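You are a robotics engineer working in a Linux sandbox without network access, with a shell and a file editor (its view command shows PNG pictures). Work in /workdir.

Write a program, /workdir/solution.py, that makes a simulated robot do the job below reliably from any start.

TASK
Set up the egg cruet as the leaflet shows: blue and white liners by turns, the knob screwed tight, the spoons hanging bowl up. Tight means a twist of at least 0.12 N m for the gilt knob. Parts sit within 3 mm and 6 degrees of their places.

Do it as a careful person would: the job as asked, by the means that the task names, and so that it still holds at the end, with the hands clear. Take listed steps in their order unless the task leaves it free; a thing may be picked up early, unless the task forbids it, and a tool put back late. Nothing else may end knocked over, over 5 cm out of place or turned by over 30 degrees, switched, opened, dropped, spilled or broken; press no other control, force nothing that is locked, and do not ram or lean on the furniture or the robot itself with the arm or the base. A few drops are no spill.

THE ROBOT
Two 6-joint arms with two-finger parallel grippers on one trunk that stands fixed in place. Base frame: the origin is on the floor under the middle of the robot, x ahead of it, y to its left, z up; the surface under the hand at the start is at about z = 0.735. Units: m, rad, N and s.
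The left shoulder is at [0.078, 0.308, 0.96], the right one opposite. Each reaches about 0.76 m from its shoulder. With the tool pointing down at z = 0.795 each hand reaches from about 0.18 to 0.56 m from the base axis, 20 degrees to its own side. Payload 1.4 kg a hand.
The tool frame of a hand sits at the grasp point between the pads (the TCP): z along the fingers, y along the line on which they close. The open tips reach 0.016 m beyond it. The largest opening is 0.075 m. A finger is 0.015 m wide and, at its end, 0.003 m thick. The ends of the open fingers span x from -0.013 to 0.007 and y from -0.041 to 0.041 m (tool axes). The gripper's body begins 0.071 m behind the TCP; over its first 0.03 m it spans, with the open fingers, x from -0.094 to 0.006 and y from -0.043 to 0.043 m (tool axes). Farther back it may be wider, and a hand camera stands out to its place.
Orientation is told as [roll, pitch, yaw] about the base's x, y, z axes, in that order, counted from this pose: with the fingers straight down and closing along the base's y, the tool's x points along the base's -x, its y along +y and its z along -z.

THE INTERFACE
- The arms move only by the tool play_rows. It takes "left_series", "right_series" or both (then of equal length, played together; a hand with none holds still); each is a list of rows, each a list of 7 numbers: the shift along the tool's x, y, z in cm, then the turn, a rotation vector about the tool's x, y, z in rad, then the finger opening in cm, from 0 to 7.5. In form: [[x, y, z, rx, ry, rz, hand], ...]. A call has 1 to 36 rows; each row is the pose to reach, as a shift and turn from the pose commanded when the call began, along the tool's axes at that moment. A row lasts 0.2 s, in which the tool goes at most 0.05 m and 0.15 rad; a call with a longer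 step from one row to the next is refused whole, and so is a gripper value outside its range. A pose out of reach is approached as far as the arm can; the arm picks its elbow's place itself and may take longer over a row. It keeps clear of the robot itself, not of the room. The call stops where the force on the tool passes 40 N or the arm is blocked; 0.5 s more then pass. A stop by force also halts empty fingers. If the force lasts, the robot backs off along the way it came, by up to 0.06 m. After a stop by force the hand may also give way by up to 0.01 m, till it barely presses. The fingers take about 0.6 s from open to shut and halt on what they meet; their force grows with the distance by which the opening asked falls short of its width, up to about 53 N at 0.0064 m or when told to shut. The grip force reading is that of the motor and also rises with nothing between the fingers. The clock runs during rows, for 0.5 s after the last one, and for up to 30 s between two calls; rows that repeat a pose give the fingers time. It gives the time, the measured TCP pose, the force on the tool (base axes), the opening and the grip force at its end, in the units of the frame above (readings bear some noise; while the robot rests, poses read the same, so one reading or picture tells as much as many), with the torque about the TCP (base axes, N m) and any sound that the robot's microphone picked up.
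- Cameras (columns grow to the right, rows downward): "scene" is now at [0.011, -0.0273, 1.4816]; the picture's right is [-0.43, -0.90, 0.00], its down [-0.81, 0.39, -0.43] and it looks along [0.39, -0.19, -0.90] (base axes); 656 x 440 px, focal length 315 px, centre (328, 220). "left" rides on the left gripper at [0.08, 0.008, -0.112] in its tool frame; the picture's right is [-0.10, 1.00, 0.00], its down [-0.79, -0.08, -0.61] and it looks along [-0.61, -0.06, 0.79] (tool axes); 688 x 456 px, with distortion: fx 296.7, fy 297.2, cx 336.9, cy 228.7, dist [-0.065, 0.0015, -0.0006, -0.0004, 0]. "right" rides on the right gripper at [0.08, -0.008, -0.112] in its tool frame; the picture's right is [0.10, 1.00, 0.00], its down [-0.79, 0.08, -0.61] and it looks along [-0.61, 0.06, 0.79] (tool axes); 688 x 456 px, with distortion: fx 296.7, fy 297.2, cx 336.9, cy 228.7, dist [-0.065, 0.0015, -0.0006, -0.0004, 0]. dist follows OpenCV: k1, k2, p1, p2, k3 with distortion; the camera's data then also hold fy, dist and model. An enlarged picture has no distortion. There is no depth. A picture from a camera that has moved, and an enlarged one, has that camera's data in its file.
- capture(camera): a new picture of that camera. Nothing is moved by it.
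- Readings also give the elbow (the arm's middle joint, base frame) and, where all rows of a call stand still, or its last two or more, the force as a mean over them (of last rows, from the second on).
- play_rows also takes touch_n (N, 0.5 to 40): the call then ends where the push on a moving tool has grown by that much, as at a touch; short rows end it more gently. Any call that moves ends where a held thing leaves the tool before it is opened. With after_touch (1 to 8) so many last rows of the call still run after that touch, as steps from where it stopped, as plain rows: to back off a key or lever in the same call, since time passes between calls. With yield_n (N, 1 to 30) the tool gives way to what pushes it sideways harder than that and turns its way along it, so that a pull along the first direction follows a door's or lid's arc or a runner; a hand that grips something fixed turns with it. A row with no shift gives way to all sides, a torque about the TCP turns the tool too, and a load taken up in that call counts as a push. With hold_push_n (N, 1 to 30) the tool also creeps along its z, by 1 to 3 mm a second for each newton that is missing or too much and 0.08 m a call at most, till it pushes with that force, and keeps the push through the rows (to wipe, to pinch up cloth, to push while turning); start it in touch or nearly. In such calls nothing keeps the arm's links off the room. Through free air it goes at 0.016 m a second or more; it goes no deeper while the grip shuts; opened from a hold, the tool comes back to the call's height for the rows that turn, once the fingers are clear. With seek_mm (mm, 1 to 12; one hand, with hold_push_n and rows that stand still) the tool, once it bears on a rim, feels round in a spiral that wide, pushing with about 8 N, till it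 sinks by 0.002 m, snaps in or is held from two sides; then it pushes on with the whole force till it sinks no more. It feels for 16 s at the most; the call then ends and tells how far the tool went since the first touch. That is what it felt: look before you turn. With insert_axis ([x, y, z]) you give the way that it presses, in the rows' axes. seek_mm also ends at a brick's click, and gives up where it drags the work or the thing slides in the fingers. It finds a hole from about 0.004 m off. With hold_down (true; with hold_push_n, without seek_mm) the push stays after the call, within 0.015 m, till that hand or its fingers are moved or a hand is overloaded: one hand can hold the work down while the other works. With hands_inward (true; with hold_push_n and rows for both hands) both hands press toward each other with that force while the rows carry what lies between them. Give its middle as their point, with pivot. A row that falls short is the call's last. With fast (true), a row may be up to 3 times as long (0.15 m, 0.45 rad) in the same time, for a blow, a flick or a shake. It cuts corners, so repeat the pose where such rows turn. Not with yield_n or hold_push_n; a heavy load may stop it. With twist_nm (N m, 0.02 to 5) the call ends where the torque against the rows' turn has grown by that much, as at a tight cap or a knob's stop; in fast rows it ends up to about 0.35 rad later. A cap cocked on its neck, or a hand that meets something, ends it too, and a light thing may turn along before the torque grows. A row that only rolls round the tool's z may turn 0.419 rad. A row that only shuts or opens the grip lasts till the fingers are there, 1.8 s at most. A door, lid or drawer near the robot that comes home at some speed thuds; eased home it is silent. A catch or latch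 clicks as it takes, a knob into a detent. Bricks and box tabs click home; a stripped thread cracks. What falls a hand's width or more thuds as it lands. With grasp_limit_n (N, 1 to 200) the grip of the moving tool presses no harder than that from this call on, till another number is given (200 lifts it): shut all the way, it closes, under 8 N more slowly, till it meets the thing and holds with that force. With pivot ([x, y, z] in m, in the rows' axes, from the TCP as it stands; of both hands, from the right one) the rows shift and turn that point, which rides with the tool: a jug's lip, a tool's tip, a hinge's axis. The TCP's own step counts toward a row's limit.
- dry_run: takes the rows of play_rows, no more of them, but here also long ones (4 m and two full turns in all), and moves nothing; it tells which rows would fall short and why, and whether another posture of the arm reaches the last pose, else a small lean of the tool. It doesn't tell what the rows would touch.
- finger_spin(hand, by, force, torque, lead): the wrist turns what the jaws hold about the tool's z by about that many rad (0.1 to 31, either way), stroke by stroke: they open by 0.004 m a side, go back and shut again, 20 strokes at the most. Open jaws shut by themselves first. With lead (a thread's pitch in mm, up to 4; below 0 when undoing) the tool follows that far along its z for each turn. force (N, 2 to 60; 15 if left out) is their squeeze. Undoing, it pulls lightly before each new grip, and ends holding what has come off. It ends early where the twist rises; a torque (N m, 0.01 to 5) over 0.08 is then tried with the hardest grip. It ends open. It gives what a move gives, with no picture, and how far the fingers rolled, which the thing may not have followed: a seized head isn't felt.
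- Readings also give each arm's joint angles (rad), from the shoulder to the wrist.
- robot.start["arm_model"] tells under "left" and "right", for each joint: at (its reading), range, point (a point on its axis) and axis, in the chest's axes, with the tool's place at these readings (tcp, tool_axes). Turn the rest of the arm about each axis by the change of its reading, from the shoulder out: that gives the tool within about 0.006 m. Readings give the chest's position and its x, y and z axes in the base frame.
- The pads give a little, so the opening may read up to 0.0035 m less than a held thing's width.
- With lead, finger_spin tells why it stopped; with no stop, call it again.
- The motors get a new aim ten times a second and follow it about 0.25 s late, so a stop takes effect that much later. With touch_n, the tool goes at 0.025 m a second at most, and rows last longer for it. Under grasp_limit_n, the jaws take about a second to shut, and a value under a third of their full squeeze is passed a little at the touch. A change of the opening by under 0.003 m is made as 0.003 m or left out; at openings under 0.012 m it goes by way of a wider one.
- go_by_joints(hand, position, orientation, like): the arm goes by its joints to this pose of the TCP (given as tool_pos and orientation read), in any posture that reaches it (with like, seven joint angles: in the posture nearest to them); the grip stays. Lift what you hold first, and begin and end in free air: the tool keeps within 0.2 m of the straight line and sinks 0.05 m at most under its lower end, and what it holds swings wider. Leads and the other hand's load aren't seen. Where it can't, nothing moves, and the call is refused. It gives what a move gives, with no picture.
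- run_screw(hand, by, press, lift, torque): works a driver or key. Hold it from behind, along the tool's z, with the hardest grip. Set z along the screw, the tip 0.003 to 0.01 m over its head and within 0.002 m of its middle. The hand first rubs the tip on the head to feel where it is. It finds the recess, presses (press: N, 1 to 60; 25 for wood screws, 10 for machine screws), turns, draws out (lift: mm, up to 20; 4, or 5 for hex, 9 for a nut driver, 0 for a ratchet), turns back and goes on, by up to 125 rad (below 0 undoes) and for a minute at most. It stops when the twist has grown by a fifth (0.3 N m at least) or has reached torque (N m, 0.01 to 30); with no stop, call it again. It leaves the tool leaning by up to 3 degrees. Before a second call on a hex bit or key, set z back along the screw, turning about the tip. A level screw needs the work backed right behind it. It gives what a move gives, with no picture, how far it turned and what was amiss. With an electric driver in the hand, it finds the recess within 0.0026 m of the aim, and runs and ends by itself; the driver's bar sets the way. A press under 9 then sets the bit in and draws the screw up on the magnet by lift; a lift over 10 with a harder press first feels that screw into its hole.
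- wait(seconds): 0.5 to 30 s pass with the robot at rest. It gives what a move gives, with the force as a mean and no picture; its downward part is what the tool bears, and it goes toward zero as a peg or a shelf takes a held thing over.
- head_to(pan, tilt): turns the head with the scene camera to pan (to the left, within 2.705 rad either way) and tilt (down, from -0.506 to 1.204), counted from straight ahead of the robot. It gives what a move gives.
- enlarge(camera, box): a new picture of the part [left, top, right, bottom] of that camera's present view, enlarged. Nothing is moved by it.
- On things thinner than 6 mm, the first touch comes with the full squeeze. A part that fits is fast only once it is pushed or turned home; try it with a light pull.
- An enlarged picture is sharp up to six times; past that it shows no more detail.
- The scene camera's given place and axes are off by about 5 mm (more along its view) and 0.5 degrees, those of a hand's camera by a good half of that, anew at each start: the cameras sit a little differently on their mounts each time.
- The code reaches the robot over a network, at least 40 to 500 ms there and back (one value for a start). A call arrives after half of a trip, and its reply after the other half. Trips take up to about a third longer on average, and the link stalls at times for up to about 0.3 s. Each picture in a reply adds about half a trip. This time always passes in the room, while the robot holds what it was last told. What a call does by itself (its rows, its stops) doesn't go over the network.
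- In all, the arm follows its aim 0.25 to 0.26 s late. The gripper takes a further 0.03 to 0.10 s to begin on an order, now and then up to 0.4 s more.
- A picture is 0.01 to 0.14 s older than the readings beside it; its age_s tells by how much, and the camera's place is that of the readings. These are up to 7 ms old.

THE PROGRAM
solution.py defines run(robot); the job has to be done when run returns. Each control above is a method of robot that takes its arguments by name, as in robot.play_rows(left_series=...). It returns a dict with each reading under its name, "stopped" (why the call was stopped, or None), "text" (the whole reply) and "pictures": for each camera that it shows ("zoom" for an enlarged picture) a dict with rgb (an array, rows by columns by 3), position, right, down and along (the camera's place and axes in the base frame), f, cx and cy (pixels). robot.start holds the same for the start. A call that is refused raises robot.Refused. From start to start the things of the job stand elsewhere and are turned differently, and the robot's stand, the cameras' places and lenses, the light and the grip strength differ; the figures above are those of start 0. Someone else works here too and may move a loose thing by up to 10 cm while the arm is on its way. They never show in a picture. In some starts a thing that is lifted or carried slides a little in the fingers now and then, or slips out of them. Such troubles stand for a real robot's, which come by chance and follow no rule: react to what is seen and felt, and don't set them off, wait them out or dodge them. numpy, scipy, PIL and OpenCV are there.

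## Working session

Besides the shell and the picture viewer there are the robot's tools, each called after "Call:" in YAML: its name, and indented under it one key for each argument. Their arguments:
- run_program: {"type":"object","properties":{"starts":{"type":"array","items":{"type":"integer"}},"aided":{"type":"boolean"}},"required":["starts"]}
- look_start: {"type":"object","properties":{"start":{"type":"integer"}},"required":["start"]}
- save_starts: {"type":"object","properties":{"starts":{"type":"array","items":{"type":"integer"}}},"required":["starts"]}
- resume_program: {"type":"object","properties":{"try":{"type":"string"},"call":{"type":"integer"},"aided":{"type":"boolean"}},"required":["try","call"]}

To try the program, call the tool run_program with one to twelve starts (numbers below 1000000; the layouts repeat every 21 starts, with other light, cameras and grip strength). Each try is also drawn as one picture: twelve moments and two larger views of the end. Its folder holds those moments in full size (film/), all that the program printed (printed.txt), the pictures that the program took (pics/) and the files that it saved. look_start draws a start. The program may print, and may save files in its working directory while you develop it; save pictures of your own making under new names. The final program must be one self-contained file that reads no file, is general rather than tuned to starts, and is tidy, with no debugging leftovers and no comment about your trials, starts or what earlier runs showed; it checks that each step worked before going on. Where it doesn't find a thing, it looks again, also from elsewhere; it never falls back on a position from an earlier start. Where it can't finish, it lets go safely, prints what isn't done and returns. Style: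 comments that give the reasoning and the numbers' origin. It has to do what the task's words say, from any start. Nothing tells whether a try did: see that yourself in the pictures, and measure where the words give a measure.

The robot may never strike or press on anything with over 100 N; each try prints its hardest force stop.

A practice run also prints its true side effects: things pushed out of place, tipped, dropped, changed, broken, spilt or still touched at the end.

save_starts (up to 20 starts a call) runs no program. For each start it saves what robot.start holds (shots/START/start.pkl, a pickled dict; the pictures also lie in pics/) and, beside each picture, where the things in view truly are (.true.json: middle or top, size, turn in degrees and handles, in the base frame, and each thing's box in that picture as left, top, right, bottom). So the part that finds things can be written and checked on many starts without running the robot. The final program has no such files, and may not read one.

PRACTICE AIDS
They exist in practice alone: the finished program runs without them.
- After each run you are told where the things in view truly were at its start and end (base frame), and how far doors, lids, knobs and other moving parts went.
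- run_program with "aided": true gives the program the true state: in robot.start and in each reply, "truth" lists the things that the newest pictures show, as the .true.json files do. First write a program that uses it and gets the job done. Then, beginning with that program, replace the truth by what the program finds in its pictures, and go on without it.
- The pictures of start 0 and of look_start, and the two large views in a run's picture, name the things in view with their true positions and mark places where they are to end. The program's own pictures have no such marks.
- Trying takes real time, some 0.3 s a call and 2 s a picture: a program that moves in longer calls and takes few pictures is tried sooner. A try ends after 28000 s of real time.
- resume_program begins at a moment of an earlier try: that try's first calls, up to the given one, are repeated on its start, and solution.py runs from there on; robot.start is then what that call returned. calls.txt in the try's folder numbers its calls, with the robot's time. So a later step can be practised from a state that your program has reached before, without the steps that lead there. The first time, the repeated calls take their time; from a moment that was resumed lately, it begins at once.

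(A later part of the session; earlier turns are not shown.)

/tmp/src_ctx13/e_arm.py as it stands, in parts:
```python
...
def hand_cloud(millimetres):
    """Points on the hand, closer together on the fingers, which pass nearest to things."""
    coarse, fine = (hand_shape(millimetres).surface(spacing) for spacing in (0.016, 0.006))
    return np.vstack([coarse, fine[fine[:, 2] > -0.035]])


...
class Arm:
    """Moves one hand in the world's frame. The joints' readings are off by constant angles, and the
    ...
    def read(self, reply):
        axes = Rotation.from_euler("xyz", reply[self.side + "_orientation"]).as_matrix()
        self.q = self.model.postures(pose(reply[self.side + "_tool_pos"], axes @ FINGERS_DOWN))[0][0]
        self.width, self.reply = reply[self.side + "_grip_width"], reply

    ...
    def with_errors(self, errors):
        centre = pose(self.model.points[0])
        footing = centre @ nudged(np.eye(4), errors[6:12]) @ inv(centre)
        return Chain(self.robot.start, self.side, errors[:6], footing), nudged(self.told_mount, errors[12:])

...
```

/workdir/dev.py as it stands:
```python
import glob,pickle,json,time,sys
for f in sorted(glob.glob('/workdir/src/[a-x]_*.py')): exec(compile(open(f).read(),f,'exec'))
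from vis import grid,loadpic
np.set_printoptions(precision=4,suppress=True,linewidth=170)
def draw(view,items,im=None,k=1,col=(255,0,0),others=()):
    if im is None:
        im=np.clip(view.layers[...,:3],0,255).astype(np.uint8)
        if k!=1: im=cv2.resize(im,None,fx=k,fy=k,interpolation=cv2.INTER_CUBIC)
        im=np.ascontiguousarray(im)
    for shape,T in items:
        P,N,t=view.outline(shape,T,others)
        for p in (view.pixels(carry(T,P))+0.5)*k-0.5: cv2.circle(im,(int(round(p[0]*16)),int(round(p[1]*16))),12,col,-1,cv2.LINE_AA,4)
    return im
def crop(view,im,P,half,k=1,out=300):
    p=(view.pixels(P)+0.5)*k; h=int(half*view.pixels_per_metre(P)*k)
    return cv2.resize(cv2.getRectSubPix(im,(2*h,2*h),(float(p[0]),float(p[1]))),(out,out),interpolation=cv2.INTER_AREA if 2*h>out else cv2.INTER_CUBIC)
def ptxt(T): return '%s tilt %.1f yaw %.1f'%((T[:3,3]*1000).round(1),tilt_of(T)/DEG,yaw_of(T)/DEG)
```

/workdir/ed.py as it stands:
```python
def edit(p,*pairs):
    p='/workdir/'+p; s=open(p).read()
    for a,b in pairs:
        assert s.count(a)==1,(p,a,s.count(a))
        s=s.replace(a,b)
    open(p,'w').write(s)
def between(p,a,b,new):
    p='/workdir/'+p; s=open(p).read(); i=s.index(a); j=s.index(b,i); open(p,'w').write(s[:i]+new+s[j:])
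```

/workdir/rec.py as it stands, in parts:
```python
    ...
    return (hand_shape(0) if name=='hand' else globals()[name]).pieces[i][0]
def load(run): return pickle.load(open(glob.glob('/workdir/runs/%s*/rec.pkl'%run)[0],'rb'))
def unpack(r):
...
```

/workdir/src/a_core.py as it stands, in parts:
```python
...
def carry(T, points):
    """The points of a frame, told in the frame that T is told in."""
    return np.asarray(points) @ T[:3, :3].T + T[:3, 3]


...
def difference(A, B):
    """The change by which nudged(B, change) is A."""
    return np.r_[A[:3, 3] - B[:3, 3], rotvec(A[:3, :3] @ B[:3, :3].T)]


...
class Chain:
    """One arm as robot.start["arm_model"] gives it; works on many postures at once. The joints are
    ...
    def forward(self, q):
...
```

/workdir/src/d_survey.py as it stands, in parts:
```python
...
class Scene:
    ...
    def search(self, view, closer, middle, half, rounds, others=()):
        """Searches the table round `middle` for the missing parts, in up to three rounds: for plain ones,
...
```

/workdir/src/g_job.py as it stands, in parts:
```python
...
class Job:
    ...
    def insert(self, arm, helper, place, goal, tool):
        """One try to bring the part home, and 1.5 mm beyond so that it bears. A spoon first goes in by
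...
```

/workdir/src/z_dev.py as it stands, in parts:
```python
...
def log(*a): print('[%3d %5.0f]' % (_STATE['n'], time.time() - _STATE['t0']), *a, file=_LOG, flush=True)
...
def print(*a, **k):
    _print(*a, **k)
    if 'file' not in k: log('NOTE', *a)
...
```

View /workdir/pics/r.png

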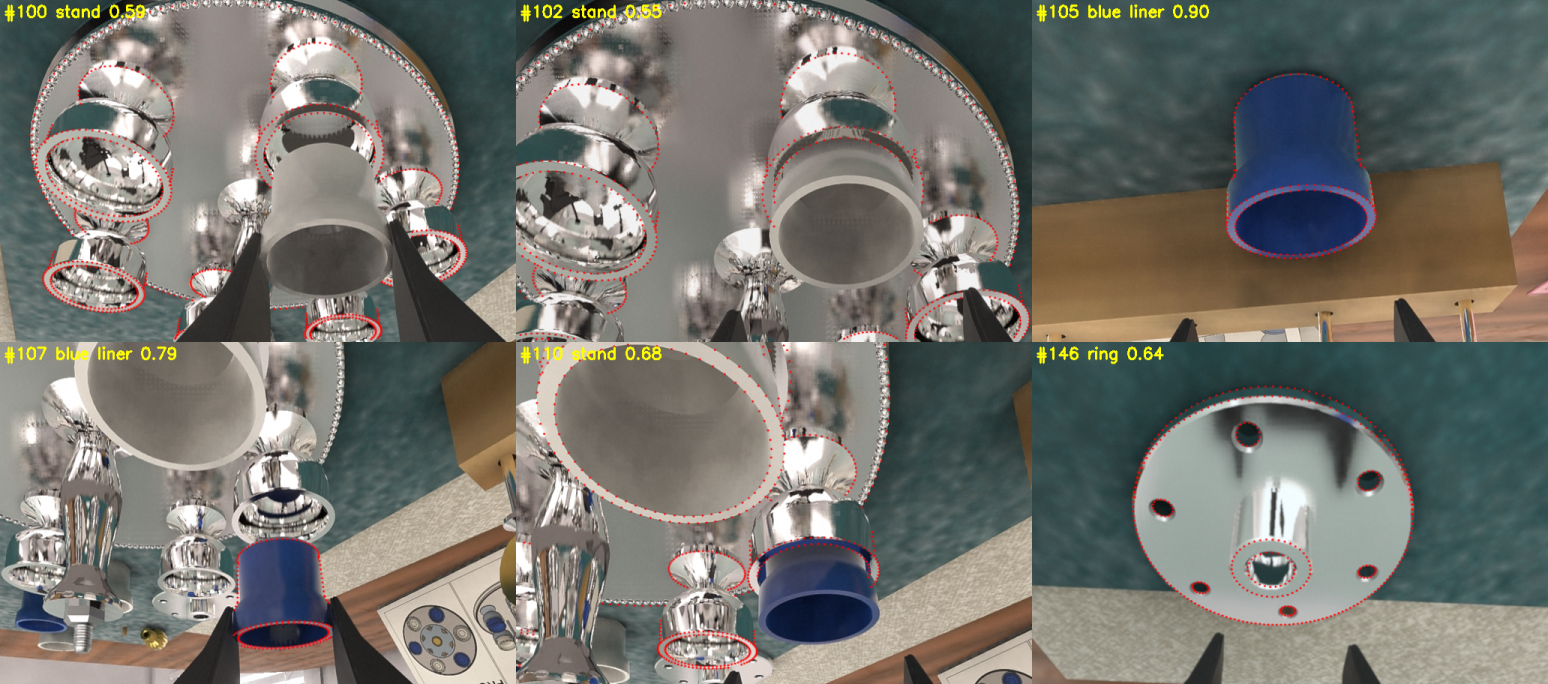

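```bash
cd /workdir; python - <<'EOF'
from ed import *
edit('rec.py',("glob.glob('/workdir/runs/%s*/rec.pkl'%run)[0]","sorted(glob.glob('/workdir/runs/%s*/rec.pkl'%run),key=len)[0]"))
EOF
python rec.py 034_start1 100 102 105 107 110 146
```

```text
(no output)
```

View /workdir/pics/r.png

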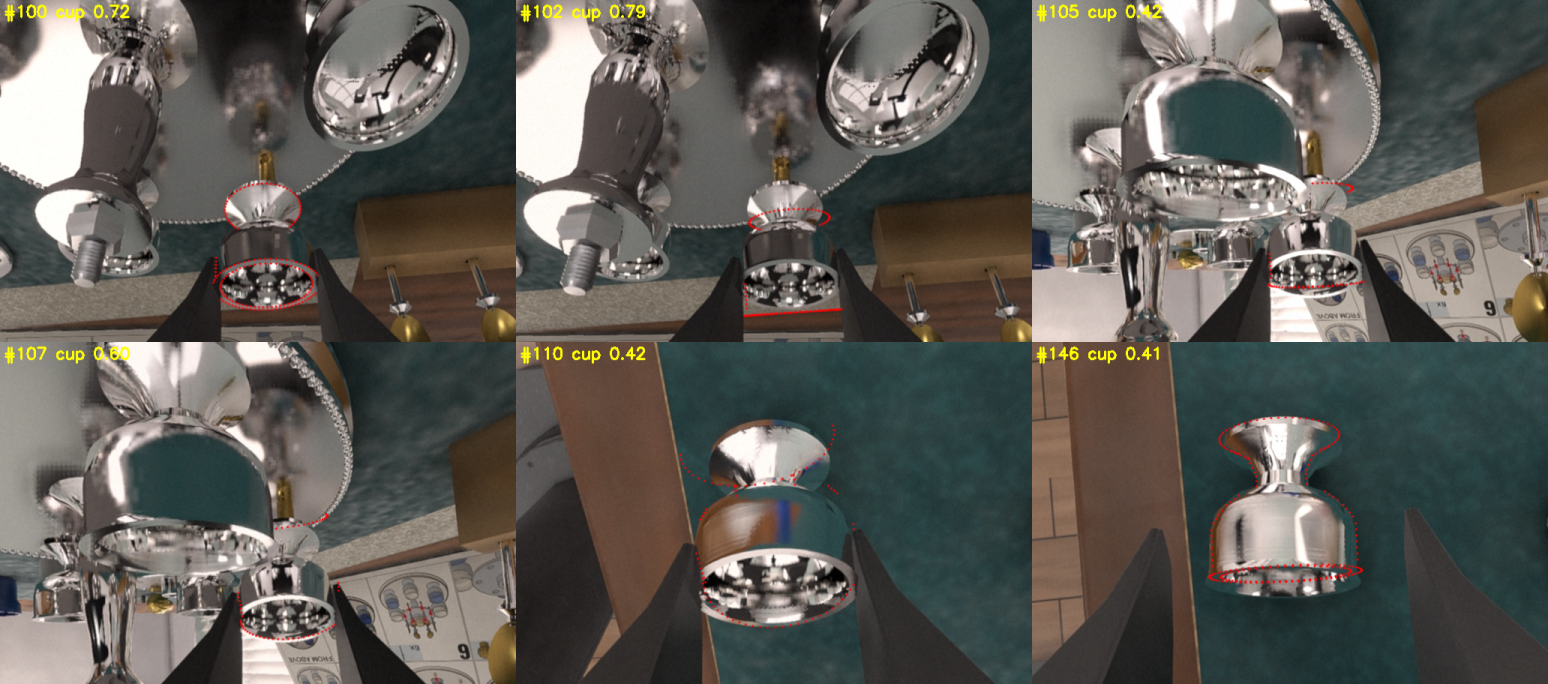

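```bash
cd /workdir; cat src/c_vision.py
```

```text
# ---------------------------------------------------------------- finding shapes in pictures

def camera_of(picture):
    axes = np.c_[picture["right"], picture["down"], picture["along"]]
    return pose(picture["position"], turn(rotvec(axes)))


class View:
    """A picture without distortion and the pose of its camera (x right, y down, z along)."""

    BINS = 16  # directions of an edge that the coarse search tells apart

    def __init__(self, picture, camera):
        self.camera, self.f = camera, picture["f"]
        self.centre = np.array([picture["cx"], picture["cy"]]) - 0.5
        self.size = np.array(picture["rgb"].shape[1::-1])
        rgb = cv2.GaussianBlur(picture["rgb"].astype(np.float32), (0, 0), 0.8)
        r, g, b = cv2.split(rgb)
        # Gilt swallows blue, whatever it mirrors; so does wood, but that is redder.
        gilt = np.maximum(0.55 * (g - b - 0.7 * np.maximum(r - g, 0)) / (g + b + 20), -0.02)
        self.layers = np.dstack([rgb, cv2.GaussianBlur(gilt, (0, 0), 0.8)])
        self.maps = {}

    def pixels(self, points):
        seen = carry(inv(self.camera), points)
        return self.centre + self.f * seen[..., :2] / np.maximum(seen[..., 2:], 0.01)

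    def pixels_per_metre(self, point):
        return self.f / max(carry(inv(self.camera), point)[2], 0.01)

    def on_level(self, pixels, z):
        """Where the pixels' rays meet the level z."""
        slopes = (np.atleast_2d(pixels) - self.centre) / self.f
        rays = np.c_[slopes, np.ones(len(slopes))] @ self.camera[:3, :3].T
        return self.camera[:3, 3] + rays * (z - self.camera[2, 3]) / rays[:, 2:]

    def colours(self, pixels):
        return cv2.remap(self.layers, np.float32(pixels), None, cv2.INTER_LINEAR,
                         borderMode=cv2.BORDER_REPLICATE)

    @staticmethod
    def strength(change, brightness, tint):
        """How clear an edge is, from the layers' change over two pixels outward. The factors
        make a faint but sure edge of either kind come out near 0.1."""
        if tint == GILT:
            return -4.5 * change[..., 3]
        size = np.sqrt(np.einsum("...i,...i", change[..., :3], change[..., :3]) / 3)
        if tint == DARK:
            size = size * (change[..., :3].max(-1) > 0)
        return size / (brightness + 20)

    def edge_map(self, tint, slack):
        """For each direction and pixel, in percent: is there such an edge within `slack` pixels? Speckle
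        and glitter have edges everywhere, so half of the neighbourhood's mean is taken off."""
        if (tint, slack) not in self.maps:
            dx, dy = (cv2.Sobel(self.layers, -1, *order, scale=0.25) for order in ((1, 0), (0, 1)))
            brightness = cv2.blur(self.layers[..., 1], (9, 9))
            count = self.BINS // 2 if tint == PLAIN else self.BINS
            raw = [self.strength(np.float32(np.cos(a)) * dx + np.float32(np.sin(a)) * dy,
                                 brightness, tint)
                   for a in np.arange(count) * 2 * np.pi / self.BINS]
            maps = []
            for k, across in enumerate(raw):
                clear = np.maximum(across - np.abs(raw[(k + self.BINS // 4) % count]), 0)
                clear = cv2.dilate(clear / (clear + 0.1), np.ones((2 * slack + 1,) * 2))
                maps.append(clear - 0.5 * cv2.blur(clear, (8 * slack + 9,) * 2))
            self.maps[tint, slack] = np.int8(np.round(100 * np.array(maps)))
        return self.maps[tint, slack]

    def nearest_edges(self, pixels, normals, tints, reach):
        """Searches `reach` pixels either way along each normal. Gives the distance to the best
        edge there, near ones being preferred, and its strength."""
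        step = max(0.5, reach / 16)
        offsets = np.arange(-np.ceil(reach / step) - 1, np.ceil(reach / step) + 2) * step
        line, wide = pixels[:, None] + offsets[:, None] * normals[:, None], max(1, step)
        outer, inner = (self.colours(line + s * wide * normals[:, None]) for s in (1, -1))
        brightness = outer[..., :3].mean((1, 2))[:, None]
        edge = np.zeros(line.shape[:2])
        for tint in np.unique(tints):
            rows = tints == tint
            edge[rows] = self.strength((outer - inner)[rows], brightness[rows], tint)
        before, here, after = edge[:, :-2], edge[:, 1:-1], edge[:, 2:]
        peaks = np.where((here > before) & (here >= after), np.maximum(here, 0), 0)
        best = np.argmax(peaks / (peaks + 0.2) * np.exp(-0.7 * (offsets[1:-1] / reach) ** 2), 1)
        before, here, after, peaks = (v[np.arange(len(best)), best]
                                      for v in (before, here, after, peaks))
        between = 0.5 * (before - after) / np.minimum(before - 2 * here + after, -1e-9)
        return offsets[1:-1][best] + step * np.clip(between, -0.5, 0.5), peaks

    def outline(self, shape, T, others=(), spacing=2.0 * MM):
        """The shape's edge points that are in sight (in its own frame), their outward normals in
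        the picture, and their tints. `others` are (solid, pose) pairs that may hide them."""
        eye, found = self.camera[:3, 3], []
        for solid, place in shape.at(T):
            points, runs, outs = solid.edges(carry(inv(place), eye), spacing, tilt_of(T) > 40 * DEG)
            outs = outs @ inv(place)[:3, :3]
            found.append(np.c_[carry(place, points), runs @ place[:3, :3].T,
                               outs / np.linalg.norm(outs, axis=1, keepdims=True),
                               np.full(len(points), solid.tint)])
        found = np.vstack(found)
        pixels = self.pixels(found[:, :3])
        found = found[np.all((pixels > 3) & (pixels < self.size - 4), axis=1)]
        lifted = found[:, :3] + 0.7 * MM * found[:, 6:9]  # off the surface, or it would hide itself
        found = found[~self.covered(lifted, shape.at(T) + list(others))]
        points, runs, outs, tints = np.split(found, [3, 6, 9], axis=1)
        pixels = self.pixels(points)
        normals = (self.pixels(points + 1e-4 * runs) - pixels)[:, ::-1] * [1, -1]
        normals /= np.linalg.norm(normals, axis=1, keepdims=True) + 1e-12
        normals[np.sum(normals * (self.pixels(points + 1e-4 * outs) - pixels), 1) < 0] *= -1
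        return carry(inv(T), points), normals, tints[:, 0].astype(int)

    def covered(self, points, others):
        """Which of the points are hidden by any of the (solid, pose) pairs."""
        hidden = np.zeros(len(points), bool)
        for solid, place in others:
            hidden |= solid.hides(carry(inv(place), points), carry(inv(place), self.camera[:3, 3]))
        return hidden

    def clarity(self, shape, T, others):
        """How well the picture's edges run along the shape's outline (1 at best), in the direction where
        they do so least. Speckle has edges in all directions, and a table's edge in one only."""
        points, normals, _ = self.outline(shape, T, others)
        dx, dy = (cv2.Sobel(self.layers[..., :3], -1, *order, scale=0.25) for order in ((1, 0), (0, 1)))
        column, row = np.round(self.pixels(carry(T, points))).astype(int).T
        xx, xy, yy, brightness = (cv2.GaussianBlur(image.mean(2), (0, 0), 1.5)[row, column]
                                  for image in (dx * dx, dx * dy, dy * dy, self.layers[..., :3]))
        x, y = normals.T
        grain = 0.03 * (brightness + 20)
        agreement = ((xx - yy) * (x * x - y * y) + 4 * xy * x * y) / (xx + yy + grain ** 2)
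        return eigvalsh((normals.T * agreement) @ normals, normals.T @ normals + 2 * np.eye(2))[0]

    def differs(self, earlier, points):
        """Which of the points (in rows and columns) look different in an earlier picture from the same
        place. Grain alone makes a difference of 0.025 at the most."""
        now, then = (view.colours(view.pixels(points))[..., :3] for view in (self, earlier))
        return np.abs(now - then).max(2) > 0.04 * ((now + then).mean(2) + 40)

    def has_changed(self, earlier, shape, T):
        return self.differs(earlier, carry(T, shape.cloud[None, ::5])).mean() > 0.25

    def gilt_cover(self, points):
        """The area that the points cover on gilt, less that which they cover elsewhere."""
        cell = 2 * MM * self.pixels_per_metre(points.mean(0))
        cells = np.unique(np.round(self.pixels(points) / cell), axis=0)
        return np.sign(self.colours(cells[None] * cell)[0, :, 3] - 0.06).sum() * (cell / self.f) ** 2

    def scan(self, shape, T, shifts, stride, others=()):
        """A coarse score for the shape at T moved by each of the shifts, which lie stride apart."""
        points, normals, tints = self.outline(shape, T, others, spacing=4 * MM)
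        if len(points) < 8:
            return np.zeros(len(shifts))
        chosen = np.unique(np.linspace(0, len(points) - 1, 120).astype(int))
        points, normals, tints = points[chosen], normals[chosen], tints[chosen]
        seen = (np.float32(carry(inv(self.camera) @ T, points)).T[:, None]
                + np.float32(shifts @ self.camera[:3, :3]).T[..., None])
        column, row = (np.clip(seen[i] / seen[2] * np.float32(self.f) + np.float32(self.centre[i])
                               + 0.5, 0, self.size[i] - 1).astype(np.int32) for i in (0, 1))
        bins = np.round(np.arctan2(*normals.T[::-1]) * self.BINS / (2 * np.pi)).astype(int)
        slack = 2 ** int(np.log2(max(0.6 * stride * self.pixels_per_metre(T[:3, 3]), 1)))
        total = 0
        for tint in np.unique(tints):
            maps, own = self.edge_map(tint, slack), tints == tint
            total = total + maps[bins[own] % len(maps), row[:, own], column[:, own]].sum(1)
        return total / (100 * len(points))


Match = namedtuple("Match", "pose score doubt")  # score: 0 to 1; doubt: the pose's covariance


def doubt(shift, tilt, axes=np.eye(3), lever=np.zeros(3)):
    """The covariance of a pose from its spreads along and about the given axes. The turns are
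    about a point from which `lever` leads to the pose's origin."""
    spread = np.kron(np.eye(2), axes) * np.r_[np.broadcast_to(shift, 3), np.broadcast_to(tilt, 3)]
    spread[:3] += np.cross(spread[3:].T, lever).T
    return spread @ spread.T


def fit(sights, shape, T, reach, expected, spread):
    """Moves the shape from T till its edges lie on those in the pictures. `sights` are pairs of a
    view and the solids that may hide the shape in it. The search starts `reach` (m) wide and
    narrows; what the pictures leave open is settled by the expected pose and its covariance."""
    prior, rounds = inv(spread), max(0, int(np.ceil(np.log(reach / shape.grain) / np.log(1.5))))
    for round_, reach in enumerate(reach / 1.5 ** np.minimum(np.arange(rounds + 2), rounds)):
        if round_ % 3 == 0:
            outlines = [view.outline(shape, T, others) for view, others in sights]
        slopes, gaps, weights, widths, scores = [], [], [], [], []
        for (view, _), (points, normals, tints) in zip(sights, outlines):
            if len(points) < 8:
                continue
            points = carry(T, points)
            pixels, seen = view.pixels(points), carry(inv(view.camera), points)
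            width = max(1.5, reach * view.f / seen[:, 2].mean())
            gap, strength = view.nearest_edges(pixels, normals, tints, width)
            push = np.c_[normals, -np.sum(normals * seen[:, :2], 1) / seen[:, 2]]
            push = (push * view.f / seen[:, 2:]) @ view.camera[:3, :3].T
            slopes.append(np.c_[push, np.cross(points - T[:3, 3], push)])
            gaps.append(gap)
            weights.append(strength ** 2 / (strength ** 2 + 0.06 ** 2))
            widths.append(np.full(len(gap), 0.4 * width))
            scores.append(weights[-1] * (np.abs(gap) < 0.7 * width))
        if not slopes:
            return Match(T, 0.0, spread)
        slope, gap, weight, width = map(np.concatenate, (slopes, gaps, weights, widths))
        change, off = np.zeros(6), difference(expected, T)
        for _ in range(3):  # neighbouring points err alike, so each counts as a quarter only
            trust = 0.25 * weight / (width ** 2 + (gap - slope @ change) ** 2)
            normal = slope.T @ (slope * trust[:, None]) + prior
            change = np.linalg.solve(normal, slope.T @ (trust * gap) + prior @ off)
        T = nudged(T, change)
    scores = np.concatenate(scores)  # a handful of points may match anything
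    return Match(T, float(scores.sum() / max(len(scores), 30)), inv(normal))


def peaks_of(places, scores, count, apart):
    """The indices of the best scores whose places are at least `apart` from each other."""
    chosen, scores = [], np.array(scores, float)
    while len(chosen) < count and scores.max(initial=0) > 0:
        chosen.append(int(np.argmax(scores)))
        scores[np.linalg.norm(places - places[chosen[-1]], axis=1) < apart] = 0
    return chosen


def lattice(stride, *half_widths):
    axes = [np.arange(-int(half / stride), int(half / stride) + 1) * stride for half in half_widths]
    return np.stack(np.meshgrid(*axes), -1).reshape(-1, len(axes))


def locate_from(sights, shape, guesses, window, spread, tries=3):
    """The best match of the shape near any of the guessed poses; window holds the half widths of
    the search along x, y and z."""
    stride = max(1.5 * MM, max(window) / 20)
    shifts = lattice(stride, *window)
    scores = [sum(view.scan(shape, T, shifts, stride, others) for view, others in sights) for T in guesses]
    best = Match(guesses[0], 0.0, spread)
    starts = [(row[k], shifted(T, shifts[k])) for T, row in zip(guesses, scores)
              for k in peaks_of(shifts, row, tries, 2.5 * stride)]
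    for _, T in sorted(starts, key=lambda start: -start[0])[:tries]:
        best = max(best, fit(sights, shape, T, 1.5 * stride, T, spread), key=lambda match: match.score)
    return best


def locate(view, shape, guesses, window, spread, others=(), tries=3):
    return locate_from([(view, others)], shape, guesses, window, spread, tries)


def tied(sights, shape, T, window):
    """Pictures from several places of a hand disagree by some mm. Searches each for the shape, which
    stays turned as at T. Gives the sights with their cameras shifted till they agree, and that pose."""
    places = [locate(view, shape, [T], window, doubt(3 * MM, 0.002), others).pose[:3, 3]
              for view, others in sights]
    middle, sights = np.mean(places, 0), [(copy(view), others) for view, others in sights]
    for (view, _), place in zip(sights, places):
        view.camera = shifted(view.camera, middle - place)
    return sights, pose(middle, T[:3, :3])


def locate_part(view, shape, guesses, window, spread, others=(), tries=3):
    """As locate, with a second search for what a first one may miss: the turn of the ring's small holes."""
    match = locate(view, shape, guesses, window, spread, others, tries)
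    if shape is not RING:
        return match
    guesses = match.pose @ spun(np.arange(-30, 30, 3) * DEG)
    return max(match, locate(view, shape, guesses, [3 * MM] * 3, spread, others, tries),
               key=lambda option: option.score)


def fit_across(first, second, shape, T, spread):
    """One picture tells little of a thing's distance and of its lean along the line of sight. A second
    one from the side is searched for just these two. Then the thing is fitted to both."""
    middle = carry(T, shape.middle)
    ray = unit(middle - first[0].camera[:3, 3])
    shifts = lattice(0.5 * MM, 20 * MM, 2 * MM) @ [ray, T[:3, 2]]
    leans = [swung(T, middle, a * DEG * unit(np.cross(ray, T[:3, 2]))) for a in range(-40, 41)]
    scores = np.array([second[0].scan(shape, lean, shifts, 0.5 * MM, second[1]) for lean in leans])
    i, j = np.unravel_index(np.argmax(scores), scores.shape)
    T = shifted(leans[i], shifts[j])
    return fit([first, second], shape, T, 0.8 * MM, T, spread)._replace(score=scores.max())


def mosaic(pictures):
    """Joins enlargements of one view. Their borders fade into each other and so make no edges."""
    f = min(p["f"] for p in pictures)
    corners = np.array([(np.array([[0, 0], p["rgb"].shape[1::-1]]) - [p["cx"], p["cy"]]) * f / p["f"]
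                        for p in pictures])
    centre = -corners[:, 0].min(0)
    size = tuple(np.ceil(corners[:, 1].max(0) + centre).astype(int))
    total = 0
    for p, (corner, _) in zip(pictures, corners):
        rows, columns = (np.minimum(np.arange(n), np.arange(n)[::-1]) + 1e-2 for n in p["rgb"].shape[:2])
        weight = np.float32(np.outer(rows, columns))[..., None]
        scale = f / p["f"]
        place = np.c_[scale * np.eye(2), corner + centre + 0.5 * scale - 0.5]
        total = total + cv2.warpAffine(np.dstack([p["rgb"] * weight, weight]), place, size)
    return dict(pictures[0], rgb=total[..., :3] / (total[..., 3:] + 1e-9), f=f,
                cx=centre[0], cy=centre[1])
```

```bash
cd /workdir; cat > /tmp/held.py <<'EOF'
import glob,re,numpy as np
n=0
for f in sorted(glob.glob('/workdir/runs/0[23]*/log.txt')):
    if int(f.split('/')[3][:3])<24: continue
    L=open(f).read().split('\n'); last=None
    for i,l in enumerate(L):
        m=re.search(r'#(\d+) (cup|blue liner|white liner|ring|knob|spoon) ([\d.]+) ',l)
        if m: last=m
        m=re.search(r'HELD \[(.*?)\] \[(.*?)\] firm ([\d.]+)',l)
        if m and last:
            n+=1
            d=np.array(m[1].split(),float); a=np.array(m[2].split(),float); firm=float(m[3]); s=float(last[3])
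            if s>firm+0.08:
                nxt=[x for x in L[i+1:i+40] if 'HELD' in x or 'NOTE' in x or 'ENTER' in x][:2]
                print(f.split('/')[3],'#'+last[1],last[2],'%.2f/%.2f'%(s,firm),'d%.1f a%.0f'%(np.linalg.norm(d),np.linalg.norm(a)),'|',' | '.join(re.sub(r' +',' ',x[12:]).replace('NOTE Trying again: ','!')[:52] for x in nxt))
print(n)
EOF
python /tmp/held.py | cut -c1-170 | tail -70
```

```text
029_start13 #423 spoon 0.75/0.64 d2.7 a2 |  HELD [-0. 0.7 -0.5] [ 0.1 -0.4 1.2] firm 0.83 |  HELD [ 0. -0.1 0.3] [-0.2 -0.1 0.4] firm 0.67
029_start16 #302 spoon 0.82/0.70 d2.5 a2 |  HELD [-0.1 -1.4 -0.1] [-0.6 0.2 -0.2] firm 0.78 | ENTER spoon ok [ 0.4 -1.3 -0.3] [-0.6 -0.6 -2. ] fir
029_start16 #320 spoon 0.85/0.63 d3.2 a1 |  HELD [-0.3 -0.4 -0.2] [-1. -0.2 -1.1] firm 0.80 |  HELD [ 0.8 -0.5 0.2] [ 0.4 -0.2 0.5] firm 0.81
029_start17 #292 spoon 0.71/0.54 d7.7 a4 |  HELD [-0. -0.2 -0.5] [-0.7 0.2 1.7] firm 0.74 | NOTE missed
029_start17 #364 spoon 0.75/0.63 d2.6 a1 |  HELD [-1.8 1.2 0.8] [-0.1 0.4 1.3] firm 0.69 |  HELD [ 3. -0.8 -1.9] [ 1. -0.8 -0.4] firm 0.57
029_start17 #376 spoon 0.70/0.57 d3.6 a1 | ENTER spoon ok [ 0.1 -0.4 0.3] [0.3 0.2 1.8] firm 0. |  HELD [ 0.1 -0.7 1.9] [-1.6 0.2 1.5] firm 0.66
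029_start19 #44 cup 0.78/0.63 d0.8 a4 |  HELD [ 0.1 -0.1 -0. ] [ 0.1 -0.1 -0. ] firm 0.77 | ENTER cup ok [ 0.6 -0.4 0.1] [ 0.1 -0. -58.3] firm 0
029_start19 #182 knob 0.50/0.41 d3.3 a1 |  HELD [-0.2 -0.1 0. ] [-0. 0.6 -0.1] firm 0.50 | ENTER knob ok [-0.3 -0. 1. ] [ 0.6 -0.3 -135. ] firm
029_start19 #320 spoon 0.67/0.54 d1.6 a2 |  HELD [-1.1 0.4 0. ] [0.5 0.9 1.3] firm 0.62 | ENTER spoon ok [ 1.6 -0.3 0.2] [ 0.7 -0.7 -0.6] firm
029_start19 #338 spoon 0.61/0.48 d4.8 a1 |  HELD [ 0.4 -0.3 -0.1] [-1.2 0.5 0. ] firm 0.55 | NOTE missed
029_start7 #92 cup 0.76/0.61 d1.7 a1 |  HELD [0.1 0. 0.9] [0.5 1. 0. ] firm 0.85 | ENTER cup ok [ 0.2 0.2 -0.7] [ 0.2 1. -0.8] firm 0.7
029_start7 #155 ring 0.76/0.64 d0.5 a5 | ENTER ring ok [-0.5 0.2 -1.2] [-0.2 -0.2 60. ] firm 
029_start9 #193 knob 0.50/0.32 d5.6 a2 |  HELD [-0.1 -0. -0. ] [-0.2 -0.1 0.2] firm 0.52 | ENTER knob ok [ 0.1 -0.2 -0. ] [ 0.1 0.3 -135. ] fir
029_start9 #271 spoon 0.81/0.66 d0.9 a1 |  HELD [-0.1 -0.2 -0.1] [0. 0.3 1. ] firm 0.77 | ENTER spoon ok [-2.1 -0.6 0.1] [ 2. 0.6 -105.8] firm
030_start10 #654 cup 0.69/0.51 d18.5 a10 |  HELD [-0. -0.1 2.9] [-1.6 -1.7 0.2] firm 0.74 |  HELD [-1.2 0.5 0.8] [-0.1 0.7 0.4] firm 0.77
030_start11 #339 white liner 0.54/0.44 d6.1 a2 |  HELD [-0.1 0.1 0.2] [ 0.3 0. -0.1] firm 0.61 |  HELD [ 8.8 3.3 -10.2] [ 2.1 -4.8 -0. ] firm 0.59
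030_start15 #103 cup 0.71/0.61 d6.0 a6 |  HELD [ 0.2 -0.4 0.1] [-0.5 -0.3 0.1] firm 0.74 |  HELD [-2.6 -0.6 18.2] [-1.6 9.1 -0.2] firm 0.76
030_start15 #112 cup 0.84/0.53 d6.6 a16 | !the cup has turned in the fingers. |  HELD [ 3.6 -0.7 -1.7] [-8.5 -6.6 2.1] firm 0.38
030_start15 #116 cup 0.76/0.38 d4.0 a11 |  HELD [ 0.1 -0.5 -0.4] [-0.8 -0.1 0.2] firm 0.88 |  HELD [-0.2 -1.7 -1.5] [-2.5 0.4 0.6] firm 0.84
030_start15 #238 white liner 0.71/0.59 d3.1 a6 | !the white liner has slipped out of the fingers. | ENTER white liner OFF [ 4.9 -1.7 -12.3] [-6.7 -8.9 -
030_start15 #248 white liner 0.66/0.45 d4.2 a14 | !the white liner has turned in the fingers. | NOTE put down
030_start15 #384 white liner 0.65/0.46 d3.8 a12 |  HELD [-1.7 -1.4 -0. ] [-1.4 2.2 -0.1] firm 0.55 | NOTE missed
030_start15 #392 white liner 0.56/0.36 d8.8 a17 | !the white liner has turned in the fingers. |  HELD [-0.8 7.8 5.2] [-0.3 0.9 0.5] firm 0.45
030_start15 #396 white liner 0.62/0.45 d9.4 a1 |  HELD [ 0. -0. -0.] [-0. -0. -0.] firm 0.64 |  HELD [ 0.3 3.3 -1.7] [10.9 -0. 0.1] firm 0.62
030_start15 #408 white liner 0.45/0.29 d6.5 a7 | NOTE inspected white liner [375.7 224.1 755.8] t1.2 
030_start15 #475 white liner 0.47/0.37 d13.9 a24 | !the white liner has turned in the fingers. | NOTE put down
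030_start3 #2371 white liner 0.58/0.45 d18.8 a19 |  !the white liner has turned in the fingers. |  NOTE put down
030_start3 #2507 white liner 0.57/0.45 d8.0 a3 |  NOTE missed |  HELD [-0. -0.1 0.5] [-0.3 -0.1 0.1] firm 0.56
030_start3 #2519 white liner 0.63/0.46 d5.2 a9 |  HELD [ 2.8 1.7 -6.4] [ 0.4 -2.7 0.1] firm 0.53 |  !the white liner does not sit as it should.
030_start3 #2589 white liner 0.48/0.16 d11.1 a9 |  HELD [-0.4 -0.3 0.1] [-0.5 0.7 -0.4] firm 0.52 |  HELD [-2.4 -9.7 5.2] [-31.8 7.9 0.1] firm 0.52
031_start10 #130 cup 0.78/0.59 d3.1 a5 |  HELD [-0.7 -0. 2.1] [-0.4 0.3 0.1] firm 0.82 | NOTE missed
031_start10 #138 cup 0.88/0.57 d5.5 a7 |  HELD [-0.5 0.2 -0. ] [-0.1 -0.2 -0.1] firm 0.89 | ENTER cup ok [-0.4 -0.2 0. ] [ 0.1 -0. -60.3] firm 0
031_start10 #444 spoon 0.80/0.67 d4.5 a2 |  HELD [-0.5 -0.4 0.1] [-0.5 0.5 3. ] firm 0.82 |  HELD [ 0. -0.4 0.2] [-0.2 -0.4 0.6] firm 0.67
031_start10 #633 spoon 0.83/0.73 d1.0 a4 |  HELD [ 0.3 -0.1 -0.1] [-0.1 -0.3 -0.2] firm 0.74 |  ENTER spoon ok [1.6 0. 0. ] [ 0.3 -0.8 -14.1] firm 
031_start10 #907 spoon 0.85/0.74 d5.0 a2 | 
031_start3 #450 spoon 0.76/0.66 d0.5 a2 |  HELD [ 0.8 -0.5 -0.1] [-0.1 -0.7 1.6] firm 0.66 | ENTER spoon ok [-0. -1.4 -0.1] [ 0.9 -1.5 -5.2] firm
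031_start3 #536 spoon 0.77/0.69 d1.5 a1 |  HELD [ 0.1 -0.4 -0.3] [-0.4 -0.1 -0.2] firm 0.62 | ENTER spoon ok [-0.3 1.6 0.3] [ 0.4 -0.4 3.6] firm 0
031_start3 #542 spoon 0.75/0.62 d0.5 a0 | ENTER spoon ok [-0.3 1.6 0.3] [ 0.4 -0.4 3.6] firm 0 | NOTE DROP spoon way [454.5 248.9 785.6] t70.3 y167 s
031_start3 #588 spoon 0.76/0.59 d28.3 a14 | 
031_start3 #672 spoon 0.69/0.44 d5.9 a3 |  HELD [ 0.4 -1. -3.2] [-0.9 -0.3 0. ] firm 0.66 |  HELD [0.5 0.4 0.2] [ 1.4 0.6 -0.2] firm 0.62
031_start3 #678 spoon 0.75/0.66 d3.4 a1 |  HELD [0.5 0.4 0.2] [ 1.4 0.6 -0.2] firm 0.62 | ENTER spoon ok [ 0.8 -2.3 -0.2] [ 1.1 0.6 26.6] firm
031_start4 #48 cup 0.81/0.73 d1.7 a1 |  HELD [-0.3 0.2 0.8] [-0. -0.1 -0. ] firm 0.74 | ENTER cup ok [ 0.1 -1. 0.1] [ 0.3 -0.1 -14.8] firm 0
031_start4 #126 cup 0.85/0.51 d0.5 a13 |  HELD [ 0.8 -0. -0. ] [0.1 0.4 0.3] firm 0.87 | ENTER cup ok [-0.4 -3.1 0.3] [ -0. -0.1 -60. ] firm 
031_start4 #1005 spoon 0.80/0.69 d1.7 a3 |  HELD [-0.1 -0.7 -0.3] [-0.2 0.1 0.5] firm 0.79 |  HELD [0.9 0.3 0.1] [ 0.2 -0.3 -1.2] firm 0.81
031_start4 #1039 spoon 0.80/0.72 d0.4 a1 |  HELD [-0.1 0.4 -0.1] [ 0.5 0.1 -1. ] firm 0.77 |  ENTER spoon ok [1.2 2.3 0.3] [-0.6 -0.1 -1.5] firm 
032_start21 #242 knob 0.83/0.73 d0.4 a1 | NOTE missed |  HELD [-2.4 -1.4 -0. ] [-2.9 5.2 -0.2] firm 0.89
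032_start21 #254 knob 0.86/0.74 d0.3 a1 | NOTE missed |  HELD [-0.1 -0. 0.1] [ 0.5 -0.3 -0.2] firm 0.68
032_start21 #260 knob 0.85/0.68 d0.1 a1 |  HELD [0.5 0.3 0. ] [-0.3 0.6 -0.2] firm 0.69 | NOTE missed
032_start21 #266 knob 0.84/0.69 d0.6 a1 | NOTE missed |  HELD [-5.1 -3.2 0.5] [-5. 7. 0.1] firm 0.78
032_start21 #457 spoon 0.80/0.55 d7.4 a2 |  HELD [ 0.7 -2.8 1.4] [-0.8 -0.4 0.2] firm 0.74 |  HELD [-0.7 1.4 0.5] [0.5 0.5 0.9] firm 0.73
032_start21 #484 spoon 0.73/0.62 d2.9 a2 |  HELD [ 0.3 0.4 -0.2] [ 0. -0.1 0.7] firm 0.70 |  HELD [-0.7 -0.1 0.1] [0.2 0.3 0.6] firm 0.65
032_start22 #123 blue liner 0.79/0.54 d6.4 a2 |  HELD [ 0.2 0. -0.2] [ 0.2 -0.1 -0.1] firm 0.79 |  HELD [-0. -0. -0.] [-0.1 0. -0. ] firm 0.82
032_start22 #418 spoon 0.81/0.72 d1.5 a0 | ENTER spoon ok [-0.4 0.9 -0.3] [ 0.6 -0.2 5.2] firm  |  HELD [0.8 4.7 1.1] [ 0.7 -0.3 0.8] firm 0.85
032_start22 #444 spoon 0.89/0.80 d0.6 a1 | ENTER spoon ok [ 0.4 -1.8 0.2] [-0.5 -0.1 -2.3] firm |  HELD [-4.3 -3.2 3.5] [-0.2 -0.5 -0.4] firm 0.71
032_start35 #398 spoon 0.80/0.70 d4.0 a4 |  HELD [ 0.2 0.1 -0.2] [-0.1 0.1 1. ] firm 0.79 |  HELD [-0. 0. 0.1] [ 0.3 -0. -0.1] firm 0.81
033_start14 #306 spoon 0.62/0.43 d4.0 a4 |  HELD [-0.2 0.5 -0.2] [0.5 0.1 0.1] firm 0.54 |  HELD [ 0.1 -0.2 -0. ] [-1.2 0.1 0.4] firm 0.52
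033_start14 #450 spoon 0.70/0.60 d1.4 a0 | ENTER spoon ok [ 0.4 -0.2 0.4] [ 0.5 0.2 -1.5] firm  |  HELD [-3. 1.8 2.4] [-0.7 -2.2 -0.9] firm 0.76
033_start2 #254 knob 0.79/0.66 d3.6 a1 |  HELD [-0.1 0.1 0. ] [ 0.3 0.2 -0.1] firm 0.84 | ENTER knob ok [-0.2 0.1 -0.3] [-0.3 -0.2 30. ] firm 
034_start1 #102 cup 0.79/0.70 d11.7 a24 | !the cup has turned in the fingers. |  HELD [ 0. 0.1 -1.5] [0.2 0.6 0.2] firm 0.39
034_start1 #107 cup 0.60/0.38 d27.3 a29 | !the cup has turned in the fingers. | !the cup is held so that it can't be brought to its 
034_start14 #304 spoon 0.67/0.55 d3.5 a2 |  HELD [-0.2 0.6 -0.1] [ 0.5 0.2 -0. ] firm 0.60 |  HELD [-0.3 0.1 -0.4] [-0. 0.1 0.1] firm 0.59
034_start2 #407 spoon 0.90/0.81 d5.3 a4 | NOTE missed |  HELD [-0. -0.8 0.6] [ 1.2 -0.3 0.1] firm 0.87
034_start2 #419 spoon 0.90/0.47 d6.8 a5 | NOTE missed |  HELD [ 1.1 7.4 -0.8] [3.5 0.2 0.5] firm 0.85
034_start3 #299 spoon 0.75/0.63 d2.4 a1 |  HELD [-0.1 -0.3 0. ] [-0.2 -0.1 -1.1] firm 0.68 |  HELD [-0.3 -1.3 -0.3] [-0.9 0.4 1.7] firm 0.64
034_start3 #305 spoon 0.77/0.68 d0.3 a1 |  HELD [-0.3 -1.3 -0.3] [-0.9 0.4 1.7] firm 0.64 | ENTER spoon ok [ 1. -0.1 0.1] [ 0.2 0.2 -12. ] firm 
034_start3 #399 spoon 0.65/0.50 d4.6 a4 |  HELD [-1.7 0.2 -0. ] [ 0.1 0.7 -2. ] firm 0.58 |  HELD [ 0.3 -0.2 -0.2] [-0.1 -0. -0.7] firm 0.78
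034_start3 #405 spoon 0.76/0.58 d1.7 a2 |  HELD [ 0.3 -0.2 -0.2] [-0.1 -0. -0.7] firm 0.78 | ENTER spoon ok [-1.9 -0.6 0.3] [ 0.2 0.5 -9.5] firm 
034_start3 #426 spoon 0.74/0.54 d6.0 a1 |  HELD [-0.8 0.6 1.6] [-0. 0.1 -1.1] firm 0.67 | NOTE missed
034_start9 #194 knob 0.46/0.37 d9.8 a3 |  HELD [-1.9 -1.5 1.8] [ 0.9 -0.4 -0. ] firm 0.53 | ENTER knob ok [-0.2 -0.1 1.3] [ 0.3 -0.1 -120. ] fir
2247
```

```bash
cd /workdir; cat > /tmp/l1.py <<'EOF'
import sys; sys.path.insert(0,'/workdir')
from rec import *
L=pickle.load(open('runs/034_start1/lag.pkl','rb')); st=pickle.load(open('runs/034_start1/state.pkl','rb'))
ch=Chain(st['start'],'left'); print(ch.low,ch.high)
for n,side,aim,lead,q,r,F,load_ in L:
    if n in (256,258,259,269,270,280,281,302,303,313,314): print(n,aim.round(3),((q-aim)*1000).round(0),(difference(ch.forward(q)[0],ch.forward(aim)[0])[:3]*1000).round(1),F)
a=[x for x in L if x[0]==259][0]; A=st['arms'][0]
class R: start=st['start']
arm=Arm(R,'left'); arm.chain=arm.with_errors(A['errors'])[0]
for n in (259,303,314):
    q=[x for x in L if x[0]==n][0][4]; T=arm.chain.forward(q)[0]; P=carry(T,hand_cloud(59)); 
    print(n,'tcp',(T[:3,3]*1000).round(),'z',T[:3,2].round(2)); 
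    for name,sel in (('tips',hand_cloud(59)[:,2]>-0.012),('rest',hand_cloud(59)[:,2]<-0.03)):
        k=np.argmin(np.where(sel,P[:,2],9)); print('   ',name,(P[k]*1000).round(),(hand_cloud(59)[k]*1000).round())
print(st['scene']['middle'])
EOF
python /tmp/l1.py
```

```text
[-2.5831 -1.5359  0.0349 -1.5359  0.0349 -2.0595] [3.0194 2.0595 3.0543 1.5359 3.1067 2.0595]
256 [ 0.707  0.734  1.943  0.939  2.188 -0.703] [-2. -2. -1.  1. -2.  1.] [0.2 0.2 0.5] [-0.6, 0.2, 0.4]
258 [ 0.711  0.8    1.955  0.884  2.222 -0.708] [-2. -3. -2. -2. -4. -6.] [ 1.1 -0.6  0.2] [0.3, 0.8, 0.8]
259 [ 0.709  0.853  1.952  0.835  2.226 -0.702] [ -4. -35.  -6.  25.  -0.   1.] [ 3.7 -1.9 10.8] [-1.6, 3.1, 4.2]
269 [ 0.709  0.798  1.953  0.884  2.216 -0.707] [-1. -4.  1.  0. -1. -4.] [ 0.4 -0.1  0.7] [-1.5, 3.4, 2.3]
270 [ 0.707  0.85   1.952  0.829  2.221 -0.707] [ -4. -31.  -5.  15.  -1.  -5.] [ 4.3 -2.3  8.6] [-1.1, 1.7, 3.7]
280 [ 0.709  0.795  1.953  0.887  2.217 -0.706] [-1. -2. -0.  1. -1. -3.] [ 0.3 -0.2  0.5] [-0.1, 0.4, 0.2]
281 [ 0.707  0.85   1.952  0.83   2.223 -0.708] [ -6. -29.  -6.   8.  -1.  -5.] [ 5.3 -2.6  7.4] [-0.9, 1.5, 4.1]
302 [ 0.711  0.801  1.952  0.888  2.22  -0.701] [-3. -9.  6. -5. -4. -5.] [0.2 0.4 0.8] [-0.8, -0.1, 1.6]
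303 [ 0.711  0.86   1.943  0.839  2.227 -0.703] [ -8. -34.  -9.   4.  -3.  -3.] [ 6.9 -3.7  7.9] [-1.0, 1.8, 4.0]
313 [ 0.703  0.767  1.976  0.862  2.202 -0.739] [-3.  1. -3.  4.  2.  2.] [0.5 0.6 0.5] [-0.4, 0.3, 0.2]
314 [ 0.701  0.813  1.98   0.798  2.202 -0.745] [-7. -6. -4.  4.  1. -3.] [2.2 0.7 1.9] [0.4, -2.7, -1.2]
259 tcp [331. 246. 774.] z [ 0.07  0.7  -0.71]
    tips [299. 256. 759.] [ -5. -32.  16.]
    rest [273. 140. 750.] [-94. -52. -60.]
303 tcp [335. 243. 771.] z [ 0.08  0.69 -0.72]
    tips [304. 252. 754.] [ -5. -32.  16.]
    rest [277. 137. 747.] [-94. -52. -60.]
314 tcp [331. 247. 767.] z [ 0.07  0.67 -0.74]
    tips [300. 257. 751.] [ -5. -32.  16.]
    rest [271. 142. 747.] [-94. -52. -60.]
[ 0.4313 -0.0011  0.7349]
```

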